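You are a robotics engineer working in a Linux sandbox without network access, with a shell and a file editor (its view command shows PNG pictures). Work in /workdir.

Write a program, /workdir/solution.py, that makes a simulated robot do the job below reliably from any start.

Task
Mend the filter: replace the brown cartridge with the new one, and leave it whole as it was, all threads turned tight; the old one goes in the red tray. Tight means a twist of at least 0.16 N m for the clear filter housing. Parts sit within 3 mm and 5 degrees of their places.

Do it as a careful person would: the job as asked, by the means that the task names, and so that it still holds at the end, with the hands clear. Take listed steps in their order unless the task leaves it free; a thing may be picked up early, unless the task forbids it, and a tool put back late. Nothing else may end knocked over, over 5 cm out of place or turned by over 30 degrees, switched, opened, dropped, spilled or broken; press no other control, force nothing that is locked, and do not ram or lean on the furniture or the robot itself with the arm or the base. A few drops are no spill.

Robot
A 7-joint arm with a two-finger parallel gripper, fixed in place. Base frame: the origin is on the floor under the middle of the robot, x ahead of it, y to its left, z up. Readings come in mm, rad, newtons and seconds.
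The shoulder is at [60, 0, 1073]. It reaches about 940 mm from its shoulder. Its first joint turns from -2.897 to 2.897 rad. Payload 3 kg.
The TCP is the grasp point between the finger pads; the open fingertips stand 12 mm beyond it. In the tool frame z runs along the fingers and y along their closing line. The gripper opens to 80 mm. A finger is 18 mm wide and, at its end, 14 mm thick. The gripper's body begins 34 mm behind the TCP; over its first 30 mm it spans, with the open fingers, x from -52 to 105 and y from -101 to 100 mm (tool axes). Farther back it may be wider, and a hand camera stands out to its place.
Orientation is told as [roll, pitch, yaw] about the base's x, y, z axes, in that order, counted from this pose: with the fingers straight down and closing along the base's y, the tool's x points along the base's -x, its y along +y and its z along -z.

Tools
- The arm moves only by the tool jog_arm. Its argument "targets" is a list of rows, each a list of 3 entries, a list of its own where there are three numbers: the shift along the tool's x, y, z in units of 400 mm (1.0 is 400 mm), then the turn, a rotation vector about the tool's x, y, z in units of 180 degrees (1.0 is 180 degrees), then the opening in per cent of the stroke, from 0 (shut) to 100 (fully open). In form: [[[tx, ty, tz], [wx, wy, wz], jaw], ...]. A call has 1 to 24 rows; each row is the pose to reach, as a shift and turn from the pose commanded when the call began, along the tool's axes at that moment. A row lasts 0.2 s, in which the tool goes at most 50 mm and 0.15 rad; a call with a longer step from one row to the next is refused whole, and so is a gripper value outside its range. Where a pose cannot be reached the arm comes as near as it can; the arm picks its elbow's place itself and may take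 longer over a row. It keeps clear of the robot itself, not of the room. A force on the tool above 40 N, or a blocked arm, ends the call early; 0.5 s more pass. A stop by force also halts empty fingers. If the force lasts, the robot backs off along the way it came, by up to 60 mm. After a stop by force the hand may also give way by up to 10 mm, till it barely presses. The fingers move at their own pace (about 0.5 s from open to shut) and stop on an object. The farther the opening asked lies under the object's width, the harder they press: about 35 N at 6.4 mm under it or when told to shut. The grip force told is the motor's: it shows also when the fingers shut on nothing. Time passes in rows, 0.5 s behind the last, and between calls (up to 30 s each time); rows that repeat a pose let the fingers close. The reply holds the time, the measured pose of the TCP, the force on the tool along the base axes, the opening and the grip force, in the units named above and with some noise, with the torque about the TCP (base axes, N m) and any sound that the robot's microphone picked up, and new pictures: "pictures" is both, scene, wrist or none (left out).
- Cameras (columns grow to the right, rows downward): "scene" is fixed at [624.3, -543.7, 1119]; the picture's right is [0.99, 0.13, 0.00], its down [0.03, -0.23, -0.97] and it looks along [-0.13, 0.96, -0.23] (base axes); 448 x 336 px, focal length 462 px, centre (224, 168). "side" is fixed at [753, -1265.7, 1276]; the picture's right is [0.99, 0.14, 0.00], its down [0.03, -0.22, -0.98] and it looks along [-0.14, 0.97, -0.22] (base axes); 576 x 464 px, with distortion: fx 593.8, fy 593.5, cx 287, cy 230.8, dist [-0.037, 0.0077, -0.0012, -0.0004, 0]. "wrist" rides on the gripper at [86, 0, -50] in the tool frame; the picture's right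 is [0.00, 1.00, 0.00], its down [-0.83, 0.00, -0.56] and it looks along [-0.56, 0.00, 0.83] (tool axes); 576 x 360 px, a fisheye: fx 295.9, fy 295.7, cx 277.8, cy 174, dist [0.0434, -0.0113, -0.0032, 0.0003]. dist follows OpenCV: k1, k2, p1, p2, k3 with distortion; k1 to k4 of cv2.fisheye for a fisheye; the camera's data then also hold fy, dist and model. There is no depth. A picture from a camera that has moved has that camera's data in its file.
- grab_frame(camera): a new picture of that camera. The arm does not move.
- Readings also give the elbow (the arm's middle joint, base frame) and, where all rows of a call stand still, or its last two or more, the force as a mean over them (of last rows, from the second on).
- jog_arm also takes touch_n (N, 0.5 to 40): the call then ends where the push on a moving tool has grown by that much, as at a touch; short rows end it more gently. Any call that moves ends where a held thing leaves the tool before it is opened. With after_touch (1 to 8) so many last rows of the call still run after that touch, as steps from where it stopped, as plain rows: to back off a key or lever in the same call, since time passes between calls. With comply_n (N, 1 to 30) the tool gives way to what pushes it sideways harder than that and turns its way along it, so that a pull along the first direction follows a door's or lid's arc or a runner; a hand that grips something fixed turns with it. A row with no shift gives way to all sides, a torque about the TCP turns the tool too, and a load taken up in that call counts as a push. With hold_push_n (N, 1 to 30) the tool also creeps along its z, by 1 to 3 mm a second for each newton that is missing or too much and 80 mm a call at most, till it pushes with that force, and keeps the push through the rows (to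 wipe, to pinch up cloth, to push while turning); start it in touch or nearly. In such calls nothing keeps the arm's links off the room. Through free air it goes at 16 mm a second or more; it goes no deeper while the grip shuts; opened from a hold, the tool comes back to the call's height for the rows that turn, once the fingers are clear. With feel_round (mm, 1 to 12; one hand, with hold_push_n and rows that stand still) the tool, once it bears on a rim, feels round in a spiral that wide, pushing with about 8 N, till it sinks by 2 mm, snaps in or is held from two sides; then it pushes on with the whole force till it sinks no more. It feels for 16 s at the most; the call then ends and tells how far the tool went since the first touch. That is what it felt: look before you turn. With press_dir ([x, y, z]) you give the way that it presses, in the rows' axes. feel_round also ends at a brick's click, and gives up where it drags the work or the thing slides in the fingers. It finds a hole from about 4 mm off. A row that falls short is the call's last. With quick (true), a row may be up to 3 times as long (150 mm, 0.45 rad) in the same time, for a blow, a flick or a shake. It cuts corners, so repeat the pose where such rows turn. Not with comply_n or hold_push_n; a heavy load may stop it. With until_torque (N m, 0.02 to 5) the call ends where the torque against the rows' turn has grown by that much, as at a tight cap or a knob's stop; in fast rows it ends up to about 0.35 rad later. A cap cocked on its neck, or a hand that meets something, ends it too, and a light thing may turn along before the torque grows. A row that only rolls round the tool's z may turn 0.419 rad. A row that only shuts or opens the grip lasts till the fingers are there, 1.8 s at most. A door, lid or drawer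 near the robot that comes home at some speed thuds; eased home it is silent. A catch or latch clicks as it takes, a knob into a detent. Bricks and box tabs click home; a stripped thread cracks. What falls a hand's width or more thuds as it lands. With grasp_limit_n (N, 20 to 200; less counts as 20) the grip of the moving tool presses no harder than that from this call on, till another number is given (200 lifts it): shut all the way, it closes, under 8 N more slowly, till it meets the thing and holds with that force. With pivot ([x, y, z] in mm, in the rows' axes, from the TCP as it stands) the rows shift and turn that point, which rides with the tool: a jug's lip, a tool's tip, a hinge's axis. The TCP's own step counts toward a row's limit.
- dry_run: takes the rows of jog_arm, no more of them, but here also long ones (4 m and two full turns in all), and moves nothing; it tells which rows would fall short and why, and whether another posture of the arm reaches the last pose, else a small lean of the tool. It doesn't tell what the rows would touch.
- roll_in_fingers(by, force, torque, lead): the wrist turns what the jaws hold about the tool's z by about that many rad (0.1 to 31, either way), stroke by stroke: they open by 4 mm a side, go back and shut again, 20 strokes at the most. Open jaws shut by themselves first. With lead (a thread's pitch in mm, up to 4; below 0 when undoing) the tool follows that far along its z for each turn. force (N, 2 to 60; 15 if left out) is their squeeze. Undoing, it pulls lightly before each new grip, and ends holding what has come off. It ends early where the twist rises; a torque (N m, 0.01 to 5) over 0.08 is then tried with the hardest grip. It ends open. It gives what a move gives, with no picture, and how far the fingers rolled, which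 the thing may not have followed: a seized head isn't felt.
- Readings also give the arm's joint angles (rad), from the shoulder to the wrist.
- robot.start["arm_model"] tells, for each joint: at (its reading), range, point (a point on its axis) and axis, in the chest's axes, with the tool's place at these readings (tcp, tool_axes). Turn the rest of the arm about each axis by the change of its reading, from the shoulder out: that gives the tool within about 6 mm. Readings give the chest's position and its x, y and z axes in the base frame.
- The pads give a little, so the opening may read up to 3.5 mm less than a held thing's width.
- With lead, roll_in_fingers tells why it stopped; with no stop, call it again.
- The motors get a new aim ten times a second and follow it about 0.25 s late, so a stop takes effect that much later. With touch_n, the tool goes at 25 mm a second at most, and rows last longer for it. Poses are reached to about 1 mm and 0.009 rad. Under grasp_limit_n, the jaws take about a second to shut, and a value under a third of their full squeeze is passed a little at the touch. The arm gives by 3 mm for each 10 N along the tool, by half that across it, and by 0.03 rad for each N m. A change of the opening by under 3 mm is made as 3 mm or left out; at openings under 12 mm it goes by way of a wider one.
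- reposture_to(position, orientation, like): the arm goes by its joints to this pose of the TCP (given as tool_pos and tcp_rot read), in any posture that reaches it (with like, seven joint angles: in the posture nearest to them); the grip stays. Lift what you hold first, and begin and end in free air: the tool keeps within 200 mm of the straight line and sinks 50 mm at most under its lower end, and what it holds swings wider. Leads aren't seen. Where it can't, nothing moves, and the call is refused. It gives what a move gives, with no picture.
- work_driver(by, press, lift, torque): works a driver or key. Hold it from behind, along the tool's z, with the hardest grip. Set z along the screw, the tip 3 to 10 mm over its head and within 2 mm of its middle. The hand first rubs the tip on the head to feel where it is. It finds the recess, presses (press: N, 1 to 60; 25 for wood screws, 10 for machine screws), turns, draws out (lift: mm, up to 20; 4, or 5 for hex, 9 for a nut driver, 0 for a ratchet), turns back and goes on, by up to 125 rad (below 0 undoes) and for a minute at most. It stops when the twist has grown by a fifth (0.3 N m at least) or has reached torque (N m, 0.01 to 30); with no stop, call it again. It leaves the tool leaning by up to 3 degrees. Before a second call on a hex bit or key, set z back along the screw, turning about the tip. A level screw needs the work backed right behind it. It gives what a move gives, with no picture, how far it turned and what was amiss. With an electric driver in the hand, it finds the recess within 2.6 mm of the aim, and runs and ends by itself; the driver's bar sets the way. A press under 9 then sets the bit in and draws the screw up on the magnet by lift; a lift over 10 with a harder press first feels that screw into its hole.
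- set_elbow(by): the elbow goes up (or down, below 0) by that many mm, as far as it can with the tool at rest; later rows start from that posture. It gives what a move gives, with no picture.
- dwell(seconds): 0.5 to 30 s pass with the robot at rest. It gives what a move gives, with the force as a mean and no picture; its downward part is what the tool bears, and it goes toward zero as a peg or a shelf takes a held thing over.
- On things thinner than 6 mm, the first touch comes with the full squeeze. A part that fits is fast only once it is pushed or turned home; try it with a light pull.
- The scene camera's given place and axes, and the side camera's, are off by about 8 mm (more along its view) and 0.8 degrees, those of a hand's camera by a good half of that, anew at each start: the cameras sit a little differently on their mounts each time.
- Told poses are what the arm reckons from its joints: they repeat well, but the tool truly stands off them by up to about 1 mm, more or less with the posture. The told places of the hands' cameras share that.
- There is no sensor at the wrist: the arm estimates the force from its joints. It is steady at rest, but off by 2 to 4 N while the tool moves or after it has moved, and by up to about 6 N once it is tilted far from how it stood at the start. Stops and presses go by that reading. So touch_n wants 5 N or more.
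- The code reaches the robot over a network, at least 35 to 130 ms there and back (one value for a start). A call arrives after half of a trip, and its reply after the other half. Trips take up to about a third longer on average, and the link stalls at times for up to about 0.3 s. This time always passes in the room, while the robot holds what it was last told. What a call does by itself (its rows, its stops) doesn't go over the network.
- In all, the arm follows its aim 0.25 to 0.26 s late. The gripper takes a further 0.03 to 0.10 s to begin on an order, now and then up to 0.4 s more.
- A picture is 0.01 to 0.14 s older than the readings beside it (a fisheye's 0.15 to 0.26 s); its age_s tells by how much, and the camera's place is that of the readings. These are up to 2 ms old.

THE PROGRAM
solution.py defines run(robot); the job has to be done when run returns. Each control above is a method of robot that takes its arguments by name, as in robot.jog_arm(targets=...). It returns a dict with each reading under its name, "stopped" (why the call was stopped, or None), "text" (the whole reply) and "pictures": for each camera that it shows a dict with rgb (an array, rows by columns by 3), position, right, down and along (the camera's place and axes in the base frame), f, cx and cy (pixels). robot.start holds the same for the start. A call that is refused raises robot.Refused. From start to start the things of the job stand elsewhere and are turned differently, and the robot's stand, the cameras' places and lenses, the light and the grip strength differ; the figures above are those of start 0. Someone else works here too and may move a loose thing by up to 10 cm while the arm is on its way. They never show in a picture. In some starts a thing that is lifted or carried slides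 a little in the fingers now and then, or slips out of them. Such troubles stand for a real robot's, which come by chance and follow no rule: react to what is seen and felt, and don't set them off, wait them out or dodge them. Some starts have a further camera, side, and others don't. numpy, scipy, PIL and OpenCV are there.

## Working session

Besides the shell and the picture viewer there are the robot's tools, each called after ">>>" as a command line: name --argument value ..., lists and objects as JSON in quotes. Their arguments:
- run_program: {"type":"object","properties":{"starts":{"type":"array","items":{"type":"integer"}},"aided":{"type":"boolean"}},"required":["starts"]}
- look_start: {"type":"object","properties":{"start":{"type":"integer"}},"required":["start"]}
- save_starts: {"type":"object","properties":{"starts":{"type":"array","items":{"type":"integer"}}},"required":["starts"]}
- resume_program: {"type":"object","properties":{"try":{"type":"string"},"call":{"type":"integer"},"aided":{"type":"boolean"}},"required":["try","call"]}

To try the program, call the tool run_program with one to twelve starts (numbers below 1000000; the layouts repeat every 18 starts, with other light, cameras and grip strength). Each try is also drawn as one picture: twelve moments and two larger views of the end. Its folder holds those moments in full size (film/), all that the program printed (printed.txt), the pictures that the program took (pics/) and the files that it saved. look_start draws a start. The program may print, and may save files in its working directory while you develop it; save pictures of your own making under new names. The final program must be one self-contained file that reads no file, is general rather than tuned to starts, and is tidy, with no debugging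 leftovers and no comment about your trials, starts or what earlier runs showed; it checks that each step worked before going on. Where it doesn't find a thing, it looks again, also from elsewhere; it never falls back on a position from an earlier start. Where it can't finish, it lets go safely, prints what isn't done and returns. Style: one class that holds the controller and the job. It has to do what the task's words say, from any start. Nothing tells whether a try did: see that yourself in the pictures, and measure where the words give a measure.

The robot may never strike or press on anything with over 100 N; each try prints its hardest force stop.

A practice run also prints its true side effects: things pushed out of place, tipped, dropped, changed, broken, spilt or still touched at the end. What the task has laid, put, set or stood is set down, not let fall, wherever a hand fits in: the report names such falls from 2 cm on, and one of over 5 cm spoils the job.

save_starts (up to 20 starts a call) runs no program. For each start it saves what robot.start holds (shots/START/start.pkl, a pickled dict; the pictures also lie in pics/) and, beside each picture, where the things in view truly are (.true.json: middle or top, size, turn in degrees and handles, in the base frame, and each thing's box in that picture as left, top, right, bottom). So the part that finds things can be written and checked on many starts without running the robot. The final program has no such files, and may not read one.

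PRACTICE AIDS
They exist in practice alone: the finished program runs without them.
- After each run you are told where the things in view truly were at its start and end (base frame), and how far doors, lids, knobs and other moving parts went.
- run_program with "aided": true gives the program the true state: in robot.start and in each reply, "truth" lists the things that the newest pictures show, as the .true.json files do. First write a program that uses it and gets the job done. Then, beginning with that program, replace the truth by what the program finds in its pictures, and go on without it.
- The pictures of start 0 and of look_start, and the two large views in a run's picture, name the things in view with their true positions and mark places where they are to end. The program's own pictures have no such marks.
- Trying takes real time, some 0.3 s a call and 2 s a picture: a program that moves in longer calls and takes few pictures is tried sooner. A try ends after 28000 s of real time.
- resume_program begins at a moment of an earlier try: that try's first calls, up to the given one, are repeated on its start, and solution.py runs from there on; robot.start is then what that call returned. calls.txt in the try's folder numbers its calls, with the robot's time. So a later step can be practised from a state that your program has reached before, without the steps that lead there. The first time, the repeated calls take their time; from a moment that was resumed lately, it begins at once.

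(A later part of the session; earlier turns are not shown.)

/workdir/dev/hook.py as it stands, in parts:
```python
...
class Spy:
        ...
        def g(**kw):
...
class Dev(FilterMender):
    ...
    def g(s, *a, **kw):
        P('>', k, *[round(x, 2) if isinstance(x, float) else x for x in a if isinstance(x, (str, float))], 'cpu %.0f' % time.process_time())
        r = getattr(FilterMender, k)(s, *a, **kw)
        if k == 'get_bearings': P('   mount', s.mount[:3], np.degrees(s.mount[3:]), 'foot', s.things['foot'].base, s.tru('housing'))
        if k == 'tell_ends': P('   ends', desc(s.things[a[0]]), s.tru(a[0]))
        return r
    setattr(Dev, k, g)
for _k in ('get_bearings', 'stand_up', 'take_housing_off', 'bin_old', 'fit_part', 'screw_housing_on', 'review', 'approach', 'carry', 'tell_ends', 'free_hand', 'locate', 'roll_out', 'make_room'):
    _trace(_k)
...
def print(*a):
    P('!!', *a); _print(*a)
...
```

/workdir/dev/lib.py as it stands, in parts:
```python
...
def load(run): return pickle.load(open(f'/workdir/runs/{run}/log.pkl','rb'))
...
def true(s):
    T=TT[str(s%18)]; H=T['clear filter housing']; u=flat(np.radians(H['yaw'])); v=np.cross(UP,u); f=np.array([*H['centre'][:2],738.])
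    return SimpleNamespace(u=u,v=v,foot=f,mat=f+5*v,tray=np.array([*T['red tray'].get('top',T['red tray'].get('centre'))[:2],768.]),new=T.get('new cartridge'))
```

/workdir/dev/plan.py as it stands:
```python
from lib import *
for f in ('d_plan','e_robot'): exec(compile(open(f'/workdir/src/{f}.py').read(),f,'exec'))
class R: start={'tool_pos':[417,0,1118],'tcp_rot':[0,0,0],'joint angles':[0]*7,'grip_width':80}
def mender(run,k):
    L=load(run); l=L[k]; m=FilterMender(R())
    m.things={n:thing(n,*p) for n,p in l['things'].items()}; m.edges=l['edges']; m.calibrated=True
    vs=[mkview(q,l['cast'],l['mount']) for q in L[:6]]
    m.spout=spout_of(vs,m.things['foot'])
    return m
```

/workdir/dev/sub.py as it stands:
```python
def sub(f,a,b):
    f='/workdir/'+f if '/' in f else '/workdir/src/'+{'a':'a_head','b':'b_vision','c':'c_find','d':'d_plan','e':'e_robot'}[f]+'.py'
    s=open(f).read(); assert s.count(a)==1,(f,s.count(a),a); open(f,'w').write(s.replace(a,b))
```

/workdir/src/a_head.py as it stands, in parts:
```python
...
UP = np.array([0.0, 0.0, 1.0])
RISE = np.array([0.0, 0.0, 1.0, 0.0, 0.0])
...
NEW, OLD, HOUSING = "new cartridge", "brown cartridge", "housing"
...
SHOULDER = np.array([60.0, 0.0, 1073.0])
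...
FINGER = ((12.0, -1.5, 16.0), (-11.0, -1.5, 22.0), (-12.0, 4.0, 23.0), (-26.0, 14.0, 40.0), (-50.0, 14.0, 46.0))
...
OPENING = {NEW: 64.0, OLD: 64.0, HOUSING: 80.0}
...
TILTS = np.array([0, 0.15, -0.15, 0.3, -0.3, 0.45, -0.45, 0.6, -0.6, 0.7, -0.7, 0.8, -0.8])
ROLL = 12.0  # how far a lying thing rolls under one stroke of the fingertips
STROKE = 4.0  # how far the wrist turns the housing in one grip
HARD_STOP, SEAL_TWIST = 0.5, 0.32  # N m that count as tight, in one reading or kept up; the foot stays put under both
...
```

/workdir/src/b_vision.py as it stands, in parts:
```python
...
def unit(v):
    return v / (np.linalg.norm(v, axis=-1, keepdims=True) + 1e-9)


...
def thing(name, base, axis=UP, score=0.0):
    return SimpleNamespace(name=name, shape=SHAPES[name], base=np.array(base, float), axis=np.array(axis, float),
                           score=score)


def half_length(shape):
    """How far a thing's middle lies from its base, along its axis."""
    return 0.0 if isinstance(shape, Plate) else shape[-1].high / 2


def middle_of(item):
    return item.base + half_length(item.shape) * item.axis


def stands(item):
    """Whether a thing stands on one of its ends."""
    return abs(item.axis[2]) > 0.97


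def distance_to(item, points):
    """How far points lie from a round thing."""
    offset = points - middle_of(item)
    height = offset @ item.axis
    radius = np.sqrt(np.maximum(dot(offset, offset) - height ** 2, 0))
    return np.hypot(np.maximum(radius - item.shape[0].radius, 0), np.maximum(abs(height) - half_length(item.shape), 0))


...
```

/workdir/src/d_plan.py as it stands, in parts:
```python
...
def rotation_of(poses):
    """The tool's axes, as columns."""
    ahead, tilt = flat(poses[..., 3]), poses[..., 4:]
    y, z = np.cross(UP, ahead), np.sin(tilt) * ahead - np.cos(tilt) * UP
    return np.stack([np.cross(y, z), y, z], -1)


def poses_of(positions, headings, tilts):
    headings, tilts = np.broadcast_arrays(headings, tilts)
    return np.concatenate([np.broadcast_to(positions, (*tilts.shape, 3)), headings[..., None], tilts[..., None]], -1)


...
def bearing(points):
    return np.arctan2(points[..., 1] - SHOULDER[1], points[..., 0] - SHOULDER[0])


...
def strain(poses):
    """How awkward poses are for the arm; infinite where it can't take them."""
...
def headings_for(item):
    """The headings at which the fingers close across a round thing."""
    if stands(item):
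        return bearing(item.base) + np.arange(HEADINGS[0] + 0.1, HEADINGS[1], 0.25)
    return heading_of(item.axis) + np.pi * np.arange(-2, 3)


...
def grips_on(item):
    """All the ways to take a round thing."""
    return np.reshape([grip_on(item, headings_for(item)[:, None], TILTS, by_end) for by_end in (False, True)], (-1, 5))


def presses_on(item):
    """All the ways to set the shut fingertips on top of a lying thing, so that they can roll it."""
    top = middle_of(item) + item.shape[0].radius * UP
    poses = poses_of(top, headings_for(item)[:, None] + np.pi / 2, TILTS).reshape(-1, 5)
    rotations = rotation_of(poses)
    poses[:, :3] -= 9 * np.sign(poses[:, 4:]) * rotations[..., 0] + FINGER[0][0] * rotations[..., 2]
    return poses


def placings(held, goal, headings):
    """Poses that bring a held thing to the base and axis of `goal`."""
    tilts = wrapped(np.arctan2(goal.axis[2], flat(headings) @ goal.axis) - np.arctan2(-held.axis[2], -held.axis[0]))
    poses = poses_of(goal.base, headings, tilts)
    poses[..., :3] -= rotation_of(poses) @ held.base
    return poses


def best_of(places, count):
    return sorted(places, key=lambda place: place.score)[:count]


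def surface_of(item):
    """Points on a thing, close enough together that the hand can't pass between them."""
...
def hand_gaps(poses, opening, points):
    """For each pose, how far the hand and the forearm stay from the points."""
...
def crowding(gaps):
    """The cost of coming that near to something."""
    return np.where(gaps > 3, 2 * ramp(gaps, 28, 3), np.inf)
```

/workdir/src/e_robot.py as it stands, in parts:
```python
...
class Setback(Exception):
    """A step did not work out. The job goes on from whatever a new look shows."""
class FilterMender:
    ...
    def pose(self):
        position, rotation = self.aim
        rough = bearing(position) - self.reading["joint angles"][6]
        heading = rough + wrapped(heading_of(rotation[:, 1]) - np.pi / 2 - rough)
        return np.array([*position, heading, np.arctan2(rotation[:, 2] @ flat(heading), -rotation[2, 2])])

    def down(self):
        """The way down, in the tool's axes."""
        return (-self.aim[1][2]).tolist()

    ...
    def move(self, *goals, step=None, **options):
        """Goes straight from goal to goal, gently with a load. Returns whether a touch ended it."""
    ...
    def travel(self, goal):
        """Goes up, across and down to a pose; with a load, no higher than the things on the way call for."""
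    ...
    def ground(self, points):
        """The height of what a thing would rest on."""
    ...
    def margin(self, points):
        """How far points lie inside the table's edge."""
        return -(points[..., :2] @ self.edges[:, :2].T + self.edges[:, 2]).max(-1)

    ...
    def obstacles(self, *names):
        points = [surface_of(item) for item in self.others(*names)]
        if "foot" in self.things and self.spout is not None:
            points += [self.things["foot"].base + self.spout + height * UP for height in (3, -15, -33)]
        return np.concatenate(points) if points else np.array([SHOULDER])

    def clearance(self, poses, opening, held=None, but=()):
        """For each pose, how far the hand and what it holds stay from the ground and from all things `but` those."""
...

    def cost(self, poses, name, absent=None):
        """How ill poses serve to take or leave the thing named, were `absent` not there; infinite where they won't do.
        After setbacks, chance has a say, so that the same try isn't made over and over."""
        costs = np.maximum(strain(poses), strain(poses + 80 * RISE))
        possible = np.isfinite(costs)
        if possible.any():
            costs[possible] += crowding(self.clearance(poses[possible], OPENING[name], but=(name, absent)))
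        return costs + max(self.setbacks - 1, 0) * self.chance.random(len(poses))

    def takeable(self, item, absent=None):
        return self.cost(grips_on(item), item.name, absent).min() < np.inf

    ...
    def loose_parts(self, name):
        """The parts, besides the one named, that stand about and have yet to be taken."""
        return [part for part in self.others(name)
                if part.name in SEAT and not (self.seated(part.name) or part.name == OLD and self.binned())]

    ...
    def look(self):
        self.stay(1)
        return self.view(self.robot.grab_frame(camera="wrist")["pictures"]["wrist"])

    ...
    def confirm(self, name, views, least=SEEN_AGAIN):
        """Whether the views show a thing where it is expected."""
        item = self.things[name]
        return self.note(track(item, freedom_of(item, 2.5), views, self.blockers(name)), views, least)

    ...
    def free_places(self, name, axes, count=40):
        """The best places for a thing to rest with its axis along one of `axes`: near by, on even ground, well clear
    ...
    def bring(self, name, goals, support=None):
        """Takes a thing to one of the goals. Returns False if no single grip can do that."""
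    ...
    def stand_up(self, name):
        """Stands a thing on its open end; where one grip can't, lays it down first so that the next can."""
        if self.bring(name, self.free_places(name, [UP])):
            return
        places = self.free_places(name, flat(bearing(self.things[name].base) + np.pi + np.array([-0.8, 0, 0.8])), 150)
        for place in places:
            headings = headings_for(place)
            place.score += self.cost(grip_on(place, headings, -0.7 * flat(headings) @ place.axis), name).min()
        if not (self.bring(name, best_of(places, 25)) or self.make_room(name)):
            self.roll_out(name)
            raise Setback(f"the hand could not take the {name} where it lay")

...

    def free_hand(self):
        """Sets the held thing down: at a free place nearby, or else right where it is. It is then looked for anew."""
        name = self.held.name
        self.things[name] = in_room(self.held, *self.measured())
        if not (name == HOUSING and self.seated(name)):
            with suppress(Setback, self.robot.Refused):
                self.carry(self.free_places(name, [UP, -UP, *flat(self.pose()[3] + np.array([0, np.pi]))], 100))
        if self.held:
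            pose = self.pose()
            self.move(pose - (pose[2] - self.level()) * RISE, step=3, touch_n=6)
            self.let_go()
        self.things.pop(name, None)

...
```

View /workdir/dev/m.png

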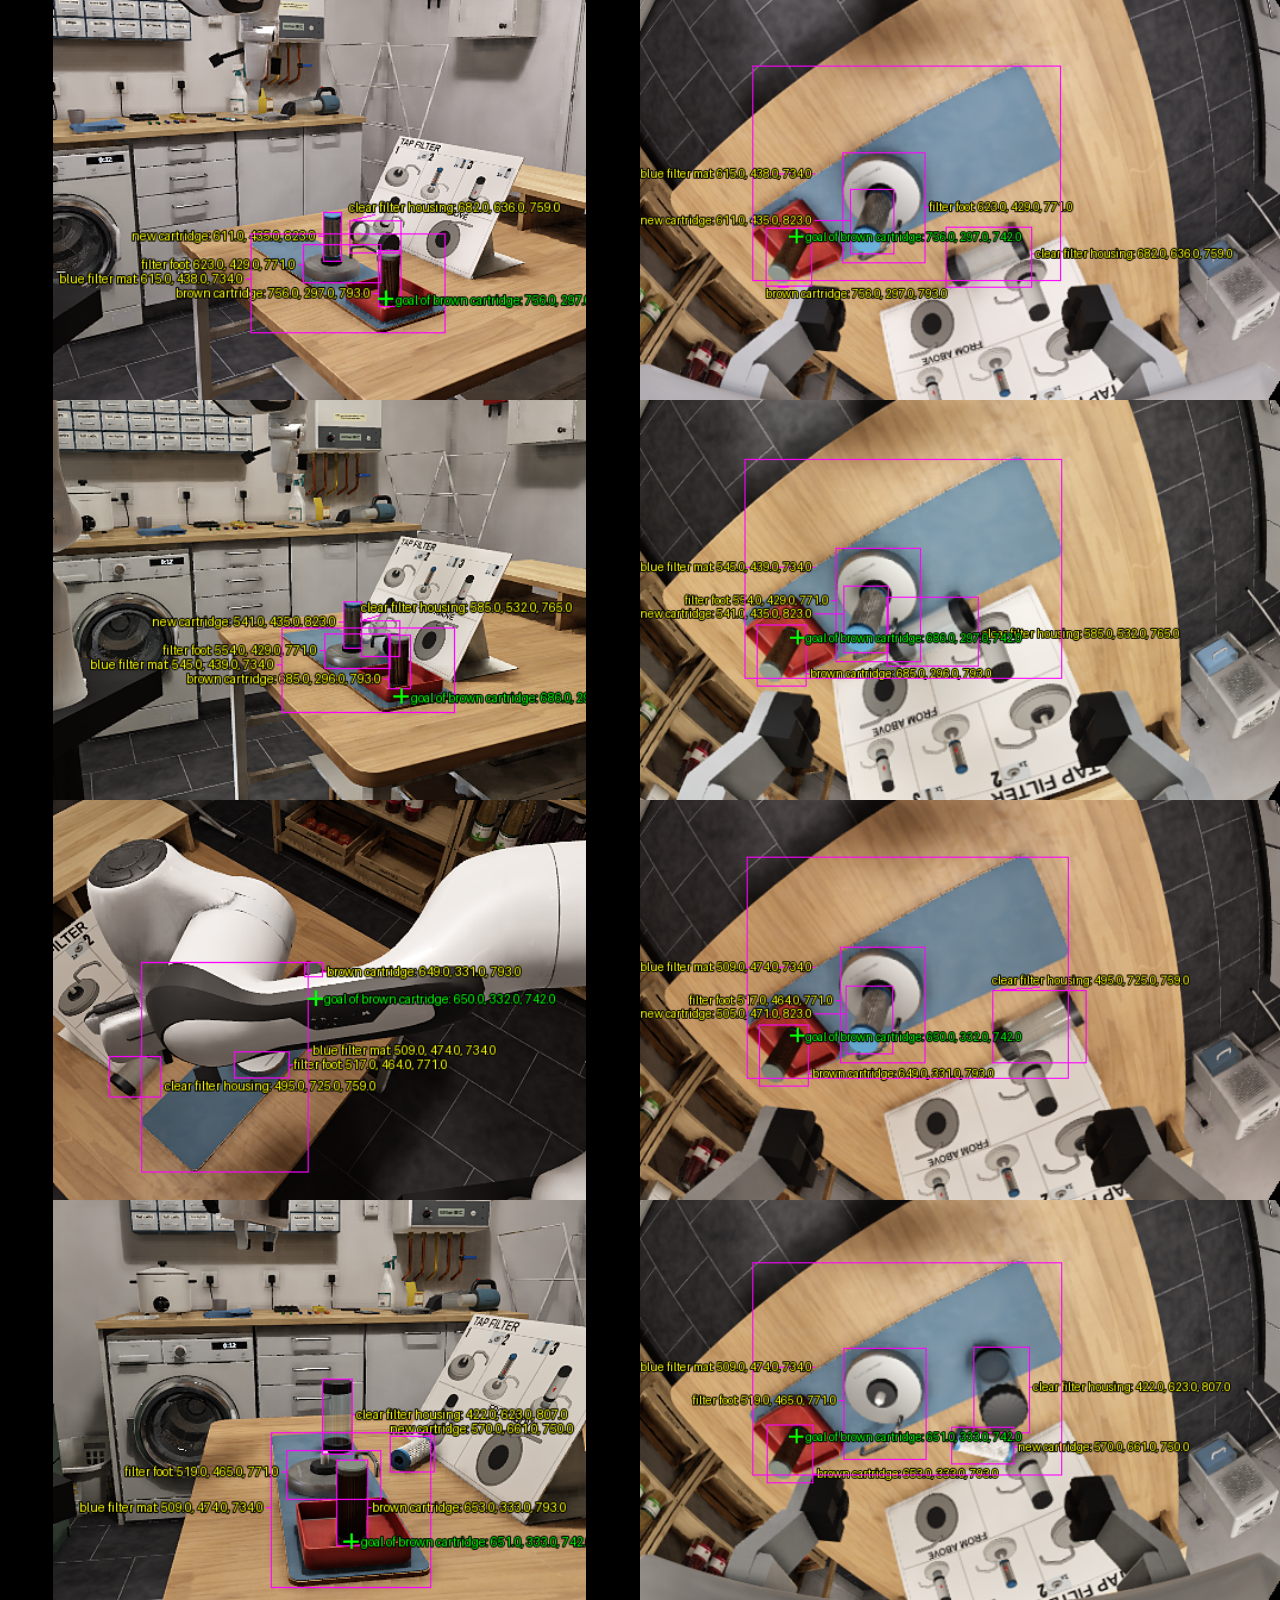

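```bash
cd /workdir/dev && cat > p4.py <<'E'
from plan import *
import sys,glob,re
def last(run,name):
    L=load(run); ks=[k for k,l in enumerate(L) if name in l['things']]; return mender(run,ks[-1])
for run,name in (('031_start201',HOUSING),('031_start203',HOUSING),('031_start207',HOUSING),('031_start153',NEW)):
    m=last(run,name); it=m.things[name]; F=m.things['foot'].base; u=m.things['mat'].axis; u=u*np.sign(u@(m.things['tray'].base-F)); v=np.cross(UP,u)
    lf=m.things['leaflet']; uv=lambda p:np.array([(p-F)@u,(p-F)@v]).round()
    print(run,'thing',uv(middle_of(it)),'axis',np.array([it.axis@u,it.axis@v,it.axis[2]]).round(2),'r',np.linalg.norm((middle_of(it)-SHOULDER)[:2]).round(),'leaflet',uv(lf.base),lf.base[2].round(),np.array([lf.axis@u,lf.axis@v]).round(2),'gap',distance_to(it,surface_of(lf)).min().round())
    pr=presses_on(it); s=np.maximum(strain(pr),strain(pr+80*RISE)); ok=np.isfinite(s)
    print('  presses',[(round(p[3]-bearing(p),1),p[4],round(c)) for p,c in zip(pr[ok].round(2).tolist() and pr[ok],m.clearance(pr[ok],0,but=(name,)))] if ok.any() else None)
    ac=unit(np.cross(UP,it.axis)); ac*=-np.sign(ac@v)
    for d in range(0,200,24):
        th=thing(name,it.base+d*ac,it.axis); g=grips_on(th); s=np.maximum(strain(g),strain(g+80*RISE)); ok=np.isfinite(s)
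        print('   ',d,uv(middle_of(th)),'reachable',ok.sum(),'best clearance',m.clearance(g[ok],OPENING[name],but=(name,)).max().round() if ok.any() else None,'room',distance_to(th,m.obstacles(name)).min().round())
E
python3 p4.py | sed 's/np.float64//g'; cd ..; python3 - <<'E'
import json,glob,numpy as np
for i in range(18):
    T={}
    for f in glob.glob(f'shots/{i}/pics/*.true.json')+glob.glob(f'shots/{i+18}/pics/*.true.json'):
        j=json.load(open(f)); j=j if isinstance(j,list) else j.get('things',j)
        for t in j:
            if 'centre' in t: T.setdefault(t['name'],t)
    h=T.get('clear filter housing'); l=T.get('tap filter leaflet')
    if h and l:
        y=np.radians(h['yaw']); u=np.array([np.cos(y),np.sin(y),0]); v=np.cross([0,0,1],u); d=np.array(l['centre'])-h['centre']; c=np.array(h['centre'])-[60,0,0]
        print(i,'foot u,v from shoulder %.0f %.0f'%(c@u,c@v),'leaflet u %.0f edge v %.0f yaw %.0f'%(d@u,d@v-97,l['yaw']-h['yaw']))
E
```

```text
031_start201 thing [-93. 194.] axis [1.   0.03 0.01] r 890.0 leaflet [-20. 343.] 863.0 [1.   0.03] gap 29.0
  presses None
    0 [-93. 194.] reachable 0 best clearance None room 29.0
    24 [-92. 170.] reachable 0 best clearance None room 50.0
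    48 [-92. 146.] reachable 0 best clearance None room 59.0
    72 [-91. 122.] reachable 0 best clearance None room 35.0
    96 [-91.  98.] reachable 0 best clearance None room 13.0
    120 [-90.  74.] reachable 16 best clearance 19.0 room 0.0
    144 [-89.  50.] reachable 36 best clearance 19.0 room 0.0
    168 [-89.  26.] reachable 40 best clearance 19.0 room 0.0
    192 [-88.   2.] reachable 40 best clearance 19.0 room 0.0
031_start203 thing [-38.  99.] axis [ 0.99  0.11 -0.06] r 748.0 leaflet [ -2. 220.] 863.0 [1.   0.03] gap 8.0
  presses [((0.1), (0.0), 0), ((0.1), (0.15), 0), ((0.1), (-0.15), 0), ((0.1), (0.3), 0), ((0.1), (0.45), 0), ((0.1), (0.6), 0), ((0.1), (0.7), 0), ((0.1), (0.8), -2), ((3.2), (0.0), 0), ((3.2), (0.15), 0), ((3.2), (-0.15), 14), ((3.2), (-0.3), 5), ((3.2), (-0.45), 0), ((3.2), (-0.6), 0), ((3.2), (-0.7), 0), ((3.2), (-0.8), 0)]
    0 [-38.  99.] reachable 30 best clearance 0.0 room 8.0
    24 [-35.  75.] reachable 38 best clearance 7.0 room 0.0
    48 [-33.  51.] reachable 42 best clearance 16.0 room 0.0
    72 [-30.  27.] reachable 42 best clearance 16.0 room 0.0
    96 [-27.   4.] reachable 42 best clearance 18.0 room 0.0
    120 [-25. -20.] reachable 42 best clearance 18.0 room 0.0
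    144 [-22. -44.] reachable 42 best clearance 16.0 room 0.0
    168 [-19. -68.] reachable 42 best clearance 18.0 room 0.0
    192 [-17. -92.] reachable 42 best clearance 23.0 room 0.0
031_start207 thing [-188.  174.] axis [1.   0.1  0.01] r 847.0 leaflet [-43. 335.] 863.0 [0.99 0.11] gap 27.0
  presses [((-0.1), (0.45), 65), ((-0.1), (0.6), 67), ((-0.1), (0.7), 47), ((-0.1), (0.8), 26), ((3.0), (-0.45), 60), ((3.0), (-0.6), 68), ((3.0), (-0.7), 66), ((3.0), (-0.8), 60)]
    0 [-188.  174.] reachable 0 best clearance None room 27.0
    24 [-185.  150.] reachable 0 best clearance None room 49.0
    48 [-183.  126.] reachable 0 best clearance None room 71.0
    72 [-181.  102.] reachable 24 best clearance 25.0 room 73.0
    96 [-178.   78.] reachable 28 best clearance 24.0 room 59.0
    120 [-176.   54.] reachable 32 best clearance 24.0 room 48.0
    144 [-174.   30.] reachable 36 best clearance 24.0 room 41.0
    168 [-171.    6.] reachable 36 best clearance 24.0 room 39.0
    192 [-169.  -17.] reachable 36 best clearance 24.0 room 39.0
031_start153 thing [-90. 181.] axis [-0.7   0.71  0.02] r 837.0 leaflet [-38. 335.] 862.0 [0.99 0.1 ] gap 11.0
  presses [((-0.9), (0.6), -3), ((-0.9), (0.7), -14), ((-0.9), (0.8), -22), ((2.2), (-0.6), -3), ((2.2), (-0.7), -14), ((2.2), (-0.8), -22)]
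    0 [-90. 181.] reachable 9 best clearance -3.0 room 11.0
    24 [-107.  164.] reachable 11 best clearance 0.0 room 18.0
    48 [-124.  147.] reachable 11 best clearance 0.0 room 35.0
    72 [-141.  130.] reachable 12 best clearance 0.0 room 29.0
    96 [-158.  113.] reachable 12 best clearance 0.0 room 5.0
    120 [-175.   96.] reachable 13 best clearance 0.0 room 0.0
    144 [-192.   79.] reachable 13 best clearance 0.0 room 0.0
    168 [-209.   62.] reachable 15 best clearance 0.0 room 0.0
    192 [-226.   45.] reachable 15 best clearance 0.0 room 0.0
```

```bash
cd /workdir/dev && python3 - <<'E'
from sub import sub
s=open('../src/e_robot.py').read()
a=s.index('        if not (self.bring(name, best_of(places, 25)) or self.make_room'); b=s.index('    def free_hand(self):')
new='''        if not (self.bring(name, best_of(places, 25)) or self.shove(name) or self.make_room(name)):
            raise Setback(f"the {name} lies where the hand can't take it")

    def way_out(self, item, absent=None):
        """The first step of the shortest way by which a lying thing can be rolled and dragged to where the hand can take
        it, were `absent` not there; None if there is no way. It may roll up onto the mat, but never down from it."""
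        across, obstacles = unit(np.cross(UP, item.axis)), self.obstacles(item.name, absent)
        steps = 0.9 * item.shape[0].radius * np.array([across, np.cross(across, UP)])
        cells = {(0, 0): (item, None)}
        queue = [(0, 0)]
        for cell in queue:
            here, first = cells[cell]
            if first is not None and self.takeable(here, absent):
                return first
            for rolls, drags in self.chance.permutation([(1, 0), (-1, 0), (0, 1), (0, -1)]):
                step, onward = (rolls, drags) @ steps, (cell[0] + rolls, cell[1] + drags)
                there, front = thing(item.name, here.base + step, item.axis), drags * half_length(item.shape) * item.axis
                rise = self.ground(middle_of(there) + front) - self.ground(middle_of(here) + front)
                if onward in cells or np.hypot(*onward) > 11 or rise * (1 if drags else -1) > 0:
                    continue
                if distance_to(there, obstacles).min() > 1 and self.margin(middle_of(there)) > 50:
                    cells[onward] = there, step if first is None else first
                    queue.append(onward)
        return None

    def shove(self, name):
        """Takes a lying thing one step on its way out, by a stroke of the shut fingertips over its top. Returns False if
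        that can't be done."""
        item = self.things[name]
        step = None if stands(item) else self.way_out(item)
        if step is None:
            return False
        presses, stroke = strokes_on(item, step)
        costs = self.cost(presses, name, opening=0.0) + self.cost(presses + stroke, name, opening=0.0)
        if costs.min() == np.inf:
            return False
        self.opening = 0.0
        self.travel(presses[costs.argmin()] + 10 * RISE)
        if self.move(self.pose() - 28 * RISE, step=1.5, touch_n=6):
            self.move(self.pose() + stroke, step=2, hold_push_n=7, press_dir=self.down())
        self.move(self.pose() + 50 * RISE)
        self.things[name] = thing(name, item.base + step, item.axis)
        if not self.confirm(name, [self.look()]) or (self.things[name].base - item.base) @ unit(step) < 4:
            raise Setback(f"the {name} did not follow the fingertips")
        return True

    def make_room(self, name):
        """Moves a loose part out of the hand's way to the one named. Returns False if there is none to move."""
        near = [part for part in self.loose_parts(name) if distance_to(part, middle_of(self.things[name])) < 200]
        return any(self.bring(part.name, self.free_places(part.name, [part.axis])) for part in near)

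'''
s=s[:a]+new+s[b:]
open('../src/e_robot.py','w').write(s)
sub('e','''    def cost(self, poses, name, absent=None):''','''    def cost(self, poses, name, absent=None, opening=None):''')
sub('e','''            costs[possible] += crowding(self.clearance(poses[possible], OPENING[name], but=(name, absent)))''','''            opening = OPENING[name] if opening is None else opening
            costs[possible] += crowding(self.clearance(poses[possible], opening, but=(name, absent)))''')
s=open('../src/d_plan.py').read()
a=s.index('def presses_on'); b=s.index('def placings')
s=s[:a]+'''def strokes_on(item, step):
    """The poses that set the shut fingertips on top of a lying thing, and how they then go to shift it by `step`. Where
    it rolls, they go twice as far as it does."""
    rolled = step - (step @ item.axis) * item.axis
    top = middle_of(item) + item.shape[0].radius * UP - rolled / 2
    headings = headings_for(thing(item.name, top))[:, None]
    poses = np.reshape([poses_of(top + shift * item.axis, headings, TILTS) for shift in (0, -25, 25)], (-1, 5))
    rotations = rotation_of(poses)
    poses[:, :3] -= 9 * np.sign(poses[:, 4:]) * rotations[..., 0] + FINGER[0][0] * rotations[..., 2]
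    return poses[hand_gaps(poses + 10 * RISE, 0.0, surface_of(item)) > 3], np.append(step + rolled, (0, 0))


'''+s[b:]
open('../src/d_plan.py','w').write(s)
sub('a','''ROLL = 12.0  # how far a lying thing rolls under one stroke of the fingertips
''','')
E
sed -i "s/'roll_out', /'shove', /" hook.py
cat > p5.py <<'E'
from plan import *
import time
def last(run,name):
    L=load(run); ks=[k for k,l in enumerate(L) if name in l['things']]; return mender(run,ks[-1])
for run,name in (('031_start201',HOUSING),('031_start203',HOUSING),('031_start207',HOUSING),('031_start153',NEW)):
    m=last(run,name); F=m.things['foot'].base; u=m.things['mat'].axis; u=u*np.sign(u@(m.things['tray'].base-F)); v=np.cross(UP,u)
    uv=lambda p:np.array([(p-F)@u,(p-F)@v]).round()
    for k in range(14):
        it=m.things[name]; t=time.time()
        if m.takeable(it): print(run,'takeable'); break
        step=m.way_out(it)
        if step is None: print(run,'no way',time.time()-t); break
        pr,st=strokes_on(it,step); c=m.cost(pr,name,opening=0.)+m.cost(pr+st,name,opening=0.)
        print(run,uv(middle_of(it)),uv(F+step),c.min().round(1),pr[c.argmin()].round(2),'%.1fs'%(time.time()-t))
        m.things[name]=thing(name,it.base+step,it.axis)
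E
python3 p5.py
```

```text
031_start201 [-93. 194.] [-26.  -1.] inf [681.21 637.94 799.3   -0.7    0.  ] 0.1s
031_start201 [-119.  193.] [  1. -26.] inf [671.24 665.37 799.39  -0.67   0.  ] 0.1s
031_start201 [-119.  167.] [  1. -26.] 2.9 [634.43 663.15 802.19   0.58   0.7 ] 0.2s
031_start201 [-118.  141.] [-26.  -1.] 1.2 [626.8  618.48 802.28   0.83   0.6 ] 0.2s
031_start201 [-144.  140.] [  1. -26.] 1.4 [616.93 645.79 802.38   0.61   0.6 ] 0.2s
031_start201 [-143.  114.] [  1. -26.] 0.9 [582.17 645.85 801.94   0.86   0.45] 0.2s
031_start201 [-143.   88.] [  1. -26.] 0.6 [565.63 628.55 801.34   0.86   0.3 ] 0.2s
031_start201 takeable
031_start203 no way 0.029258251190185547
031_start207 [-188.  174.] [  3. -26.] 1.6 [522.81 721.11 803.72   1.03   0.6 ] 0.1s
031_start207 [-185.  148.] [  3. -26.] 0.9 [488.07 718.71 803.29   1.03   0.45] 0.2s
031_start207 [-183.  122.] [  3. -26.] 0.6 [472.6  700.42 802.7    1.04   0.3 ] 0.2s
031_start207 takeable
031_start153 no way 0.7859692573547363
```

```bash
cd /workdir && wc -l src/*.py && cat src/a_head.py && cat dev/build.sh
```

```text
   81 src/a_head.py
  362 src/b_vision.py
  115 src/c_find.py
  152 src/d_plan.py
  768 src/e_robot.py
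 1478 total
"""Replaces the cartridge of a tap filter.

Lengths are in mm, angles in rad, places in the base frame. Things are found by matching the outlines of their
known shapes to the pictures. A round thing has a `base` (the middle of its open end) and an `axis` (towards its
closed end); a flat one has its middle as `base` and the direction of its long side as `axis`. A pose of the hand is
[x, y, z, heading, tilt]: the fingers close level, and `tilt` swings them from straight down towards `heading`.
"""
from collections import namedtuple
from contextlib import suppress
from itertools import product
from types import SimpleNamespace

import cv2
import numpy as np
from scipy.optimize import least_squares
from scipy.spatial import ConvexHull
from scipy.spatial.transform import Rotation

UP = np.array([0.0, 0.0, 1.0])
RISE = np.array([0.0, 0.0, 1.0, 0.0, 0.0])

# ---------------------------------------------------------------- the things

NEW, OLD, HOUSING = "new cartridge", "brown cartridge", "housing"

# A piece of a round thing. Each end is None (no edge to see), JOINT (meets the next piece) or a free rim's bevel.
Piece = namedtuple("Piece", "colour radius low high ends")
# A rectangle with walls of `height` under it, leaning by `lean` about its long side.
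Plate = namedtuple("Plate", "colour length width height lean")
JOINT = "joint"


def cartridge_pieces(caps, pleats):
    return (Piece(caps, 20.0, 0.0, 8.5, (0.0, JOINT)),
            Piece(pleats, 19.2, 8.5, 94.0, (None, None)),
            Piece(caps, 20.0, 94.0, 103.0, (JOINT, 3.0)))


def housing_pieces(low):
    return (Piece("black", 29.0, low, low + 13.5, (0.5, JOINT)),
            Piece("clear", 27.5, low + 13.5, low + 120.0, (None, None)),
            Piece("black", 28.9, low + 120.0, low + 139.0, (JOINT, 2.0)))


SEAT = {NEW: 34.0, OLD: 34.0, HOUSING: 22.0}  # how high each part's base sits over the foot's
FOOT_TOP = Piece("grey", 61.7, 20.8, 21.0, (0.0, 0.0))
SHAPES = {
    NEW: cartridge_pieces("blue", "pale"),
    OLD: cartridge_pieces("olive", "brown"),
    HOUSING: housing_pieces(0.0),
    "foot": (FOOT_TOP, Piece("black", 23.4, 21.0, 34.0, (0.0, 1.5)), Piece("grey", 7.0, 34.0, 54.0, (None, None))),
    "foot's top": (FOOT_TOP,),
    "closed filter": (FOOT_TOP, *housing_pieces(SEAT[HOUSING])),
    "mat": Plate("blue", 560.0, 170.0, 0.0, 0.0),
    "tray": Plate("red", 126.0, 126.0, 30.0, 0.0),
    "leaflet": Plate("white", 420.0, 328.0, 0.0, 0.94),
}
SPOUT = np.linspace([0.0, 58.0, 63.0], [87.0, 70.0, 63.0], 12)  # along its top, in the foot's axes
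MAT_THICKNESS, TRAY_DEPTH = 8.0, 26.0
# How far a thing has to sink past what it goes over or into, on the way to its place.
PASSES_OVER = {(NEW, "foot"): 20.0, (HOUSING, "foot"): 106.0, (OLD, "tray"): TRAY_DEPTH}
SNAG = {NEW: 10.0, HOUSING: 1.5}  # a part that bears more than this above its seat may have missed the way in
THREAD, LEAD = 6 * np.pi, 3.0 / (2 * np.pi)  # the housing's thread: its whole turn, and mm for each rad

# ---------------------------------------------------------------- the robot

SHOULDER = np.array([60.0, 0.0, 1073.0])
UPPER_ARM, FOREARM = 326.6, 392.8
STRETCH = 703.0  # how far the wrist may be from the shoulder
LEAST_BEND = -0.3  # of the hand against the forearm, with the elbow up
CAMERA = np.array([86.0, 0.0, -50.0])
HEADINGS = (-1.6, 3.3)  # what the last joint allows, counted from the bearing of the hand
# A finger, from its tip backwards: tool z, and how far its two faces stand out from the pad.
FINGER = ((12.0, -1.5, 16.0), (-11.0, -1.5, 22.0), (-12.0, 4.0, 23.0), (-26.0, 14.0, 40.0), (-50.0, 14.0, 46.0))
GRIP_DEPTH = {NEW: 20.0, OLD: 20.0, HOUSING: 13.0}  # from the end at which a thing is taken to the TCP
OPENING = {NEW: 64.0, OLD: 64.0, HOUSING: 80.0}
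CLEARANCE = 24.0  # kept under and around a load, which may slide in the fingers
TILTS = np.array([0, 0.15, -0.15, 0.3, -0.3, 0.45, -0.45, 0.6, -0.6, 0.7, -0.7, 0.8, -0.8])
STROKE = 4.0  # how far the wrist turns the housing in one grip
HARD_STOP, SEAL_TWIST = 0.5, 0.32  # N m that count as tight, in one reading or kept up; the foot stays put under both
SEEN, SEEN_AGAIN = 0.48, 0.4  # the least likeness that counts as seeing a thing: anywhere, and where it is expected
#!/bin/sh
cd /workdir
cat src/a_head.py src/b_vision.py src/c_find.py src/d_plan.py src/e_robot.py > solution.py
[ "$1" = final ] || cat dev/hook.py >> solution.py
python3 -c "import ast;ast.parse(open('/workdir/solution.py').read())"
```

```bash
cd /workdir && cat src/d_plan.py
```

```text
# ---------------------------------------------------------------- the hand among the things

def rotation_of(poses):
    """The tool's axes, as columns."""
    ahead, tilt = flat(poses[..., 3]), poses[..., 4:]
    y, z = np.cross(UP, ahead), np.sin(tilt) * ahead - np.cos(tilt) * UP
    return np.stack([np.cross(y, z), y, z], -1)


def poses_of(positions, headings, tilts):
    headings, tilts = np.broadcast_arrays(headings, tilts)
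    return np.concatenate([np.broadcast_to(positions, (*tilts.shape, 3)), headings[..., None], tilts[..., None]], -1)


def wrapped(angle):
    return (angle + np.pi) % (2 * np.pi) - np.pi


def bearing(points):
    return np.arctan2(points[..., 1] - SHOULDER[1], points[..., 0] - SHOULDER[0])


def wrist_of(poses):
    """Where the arm's wrist has to be."""
    along, towards = rotation_of(poses)[..., 2], SHOULDER - poses[..., :3]
    return poses[..., :3] - 207 * along + 88 * unit(towards - dot(towards, along)[..., None] * along)


def strain(poses):
    """How awkward poses are for the arm; infinite where it can't take them."""
    wrist = wrist_of(poses)
    stretch, twist = np.linalg.norm(wrist - SHOULDER, axis=-1), poses[..., 3] - bearing(wrist)
    tilt, outward = abs(poses[..., 4]), poses[..., 4] * np.cos(twist)
    at_wrist = np.arccos(np.minimum((stretch ** 2 + FOREARM ** 2 - UPPER_ARM ** 2) / (2 * stretch * FOREARM), 1))
    bend = np.arccos((SHOULDER[2] - wrist[..., 2]) / stretch) - at_wrist - outward
    slack = np.hypot(np.maximum(bend - LEAST_BEND, 0), tilt * np.sin(twist))
    possible = (stretch < STRETCH) & (twist > HEADINGS[0]) & (twist < HEADINGS[1]) & (tilt < 1.05) & (slack > 0.15)
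    cost = 1.5 * ramp(stretch, STRETCH - 23, STRETCH) + 3 * ramp(slack, 0.7, 0.15) ** 2 + 0.05 * abs(twist)
    return np.where(possible, cost + tilt + 2 * np.maximum(-outward, 0), np.inf)


def within_reach(poses, stretch=STRETCH + 7):
    """The poses, drawn towards the robot as far as the arm's length calls for."""
    poses = poses.copy()
    for _ in range(4):
        wrist = wrist_of(poses)
        excess = np.maximum(np.linalg.norm(wrist - SHOULDER, axis=-1, keepdims=True) - stretch, 0)
        poses[..., :3] -= excess * flat(bearing(wrist))
    return poses


def path(start, goal, step):
    """Poses from just after `start` up to `goal`, no farther apart than one row may go."""
    change = goal - start
    count = int(max(np.linalg.norm(change[:3]) / step, np.linalg.norm(change[3:]) / 0.13)) + 1
    return np.linspace(start, goal, count + 1)[1:]


def in_tool(item, position, rotation):
    return thing(item.name, (item.base - position) @ rotation, item.axis @ rotation, item.score)


def in_room(held, position, rotation):
    return thing(held.name, position + rotation @ held.base, rotation @ held.axis, held.score)


def headings_for(item):
    """The headings at which the fingers close across a round thing."""
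    if stands(item):
        return bearing(item.base) + np.arange(HEADINGS[0] + 0.1, HEADINGS[1], 0.25)
    return heading_of(item.axis) + np.pi * np.arange(-2, 3)


def grip_on(item, headings, tilts, by_end=False):
    """Poses that take a round thing by an end, or else as near to its middle as the gripper's body allows."""
    poses, half, radius = poses_of(item.base, headings, tilts), half_length(item.shape), item.shape[0].radius
    along = rotation_of(poses)[..., 2]
    slant = along @ item.axis
    depth = np.minimum((30 - radius * np.sqrt(np.maximum(1 - slant ** 2, 0))) / (abs(slant) + 1e-6), half)
    depth = np.where(by_end | (abs(slant) > 0.6), np.minimum(depth, GRIP_DEPTH[item.name]), depth)
    poses[..., :3] = middle_of(item) - (np.sign(slant) * (half - depth))[..., None] * item.axis
    if not stands(item):
        poses[..., 2] += 3
    return poses


def grips_on(item):
    """All the ways to take a round thing."""
    return np.reshape([grip_on(item, headings_for(item)[:, None], TILTS, by_end) for by_end in (False, True)], (-1, 5))


def strokes_on(item, step):
    """The poses that set the shut fingertips on top of a lying thing, and how they then go to shift it by `step`. Where
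    it rolls, they go twice as far as it does."""
    rolled = step - (step @ item.axis) * item.axis
    top = middle_of(item) + item.shape[0].radius * UP - rolled / 2
    headings = headings_for(thing(item.name, top))[:, None]
    poses = np.reshape([poses_of(top + shift * item.axis, headings, TILTS) for shift in (0, -25, 25)], (-1, 5))
    rotations = rotation_of(poses)
    poses[:, :3] -= 9 * np.sign(poses[:, 4:]) * rotations[..., 0] + FINGER[0][0] * rotations[..., 2]
    return poses[hand_gaps(poses + 10 * RISE, 0.0, surface_of(item)) > 3], np.append(step + rolled, (0, 0))


def placings(held, goal, headings):
    """Poses that bring a held thing to the base and axis of `goal`."""
    tilts = wrapped(np.arctan2(goal.axis[2], flat(headings) @ goal.axis) - np.arctan2(-held.axis[2], -held.axis[0]))
    poses = poses_of(goal.base, headings, tilts)
    poses[..., :3] -= rotation_of(poses) @ held.base
    return poses


def best_of(places, count):
    return sorted(places, key=lambda place: place.score)[:count]


def surface_of(item):
    """Points on a thing, close enough together that the hand can't pass between them."""
    if isinstance(item.shape, Plate):
        plate = item.shape
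        across = np.cos(plate.lean) * np.cross(UP, item.axis) + np.sin(plate.lean) * UP
        steps = np.linspace(-0.5, 0.5, 13)
        return np.array([item.base + a * plate.length * item.axis + b * plate.width * across
                         for a in steps for b in steps if plate.lean or max(abs(a), abs(b)) == 0.5])
    return np.concatenate([item.base + height * item.axis + piece.radius * ring_about(item.axis, piece.radius // 2.5 + 2)
                           for piece in item.shape
                           for height in np.linspace(piece.high, piece.low, int((piece.high - piece.low) / 22 + 1.7))])


def hand_boxes(opening):
    """Boxes (low corner, high corner) that hold the half of the hand with y above 0, in the tool's axes, and the room
    that its finger needs to close."""
    pad = opening / 2
    return np.array([[[-9, pad - 12, -11], [9, pad + 16, 12]], [[-10, pad - 12, -34], [10, pad + 36, -11]],
                     [[-25, 0, -60], [25, 101, -34]], [[-34, 0, -135], [34, 101, -60]],
                     [[-52, 0, -110], [105, 32, -34]], [[-65, 0, -290], [65, 65, -95]]])


def hand_gaps(poses, opening, points):
    """For each pose, how far the hand and the forearm stay from the points."""
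    local, wrist = (points - poses[:, None, :3]) @ rotation_of(poses), wrist_of(poses)[:, None]
    local[..., 1] = abs(local[..., 1])
    gaps = [np.linalg.norm(local - np.clip(local, *box), axis=-1) for box in hand_boxes(opening)]
    forearm = unit(SHOULDER - wrist)
    nearest = wrist + np.clip(dot(points - wrist, forearm), 0, 250)[..., None] * forearm
    return np.min([*gaps, np.linalg.norm(points - nearest, axis=-1) - 65], (0, 2))


def crowding(gaps):
    """The cost of coming that near to something."""
    return np.where(gaps > 3, 2 * ramp(gaps, 28, 3), np.inf)
```

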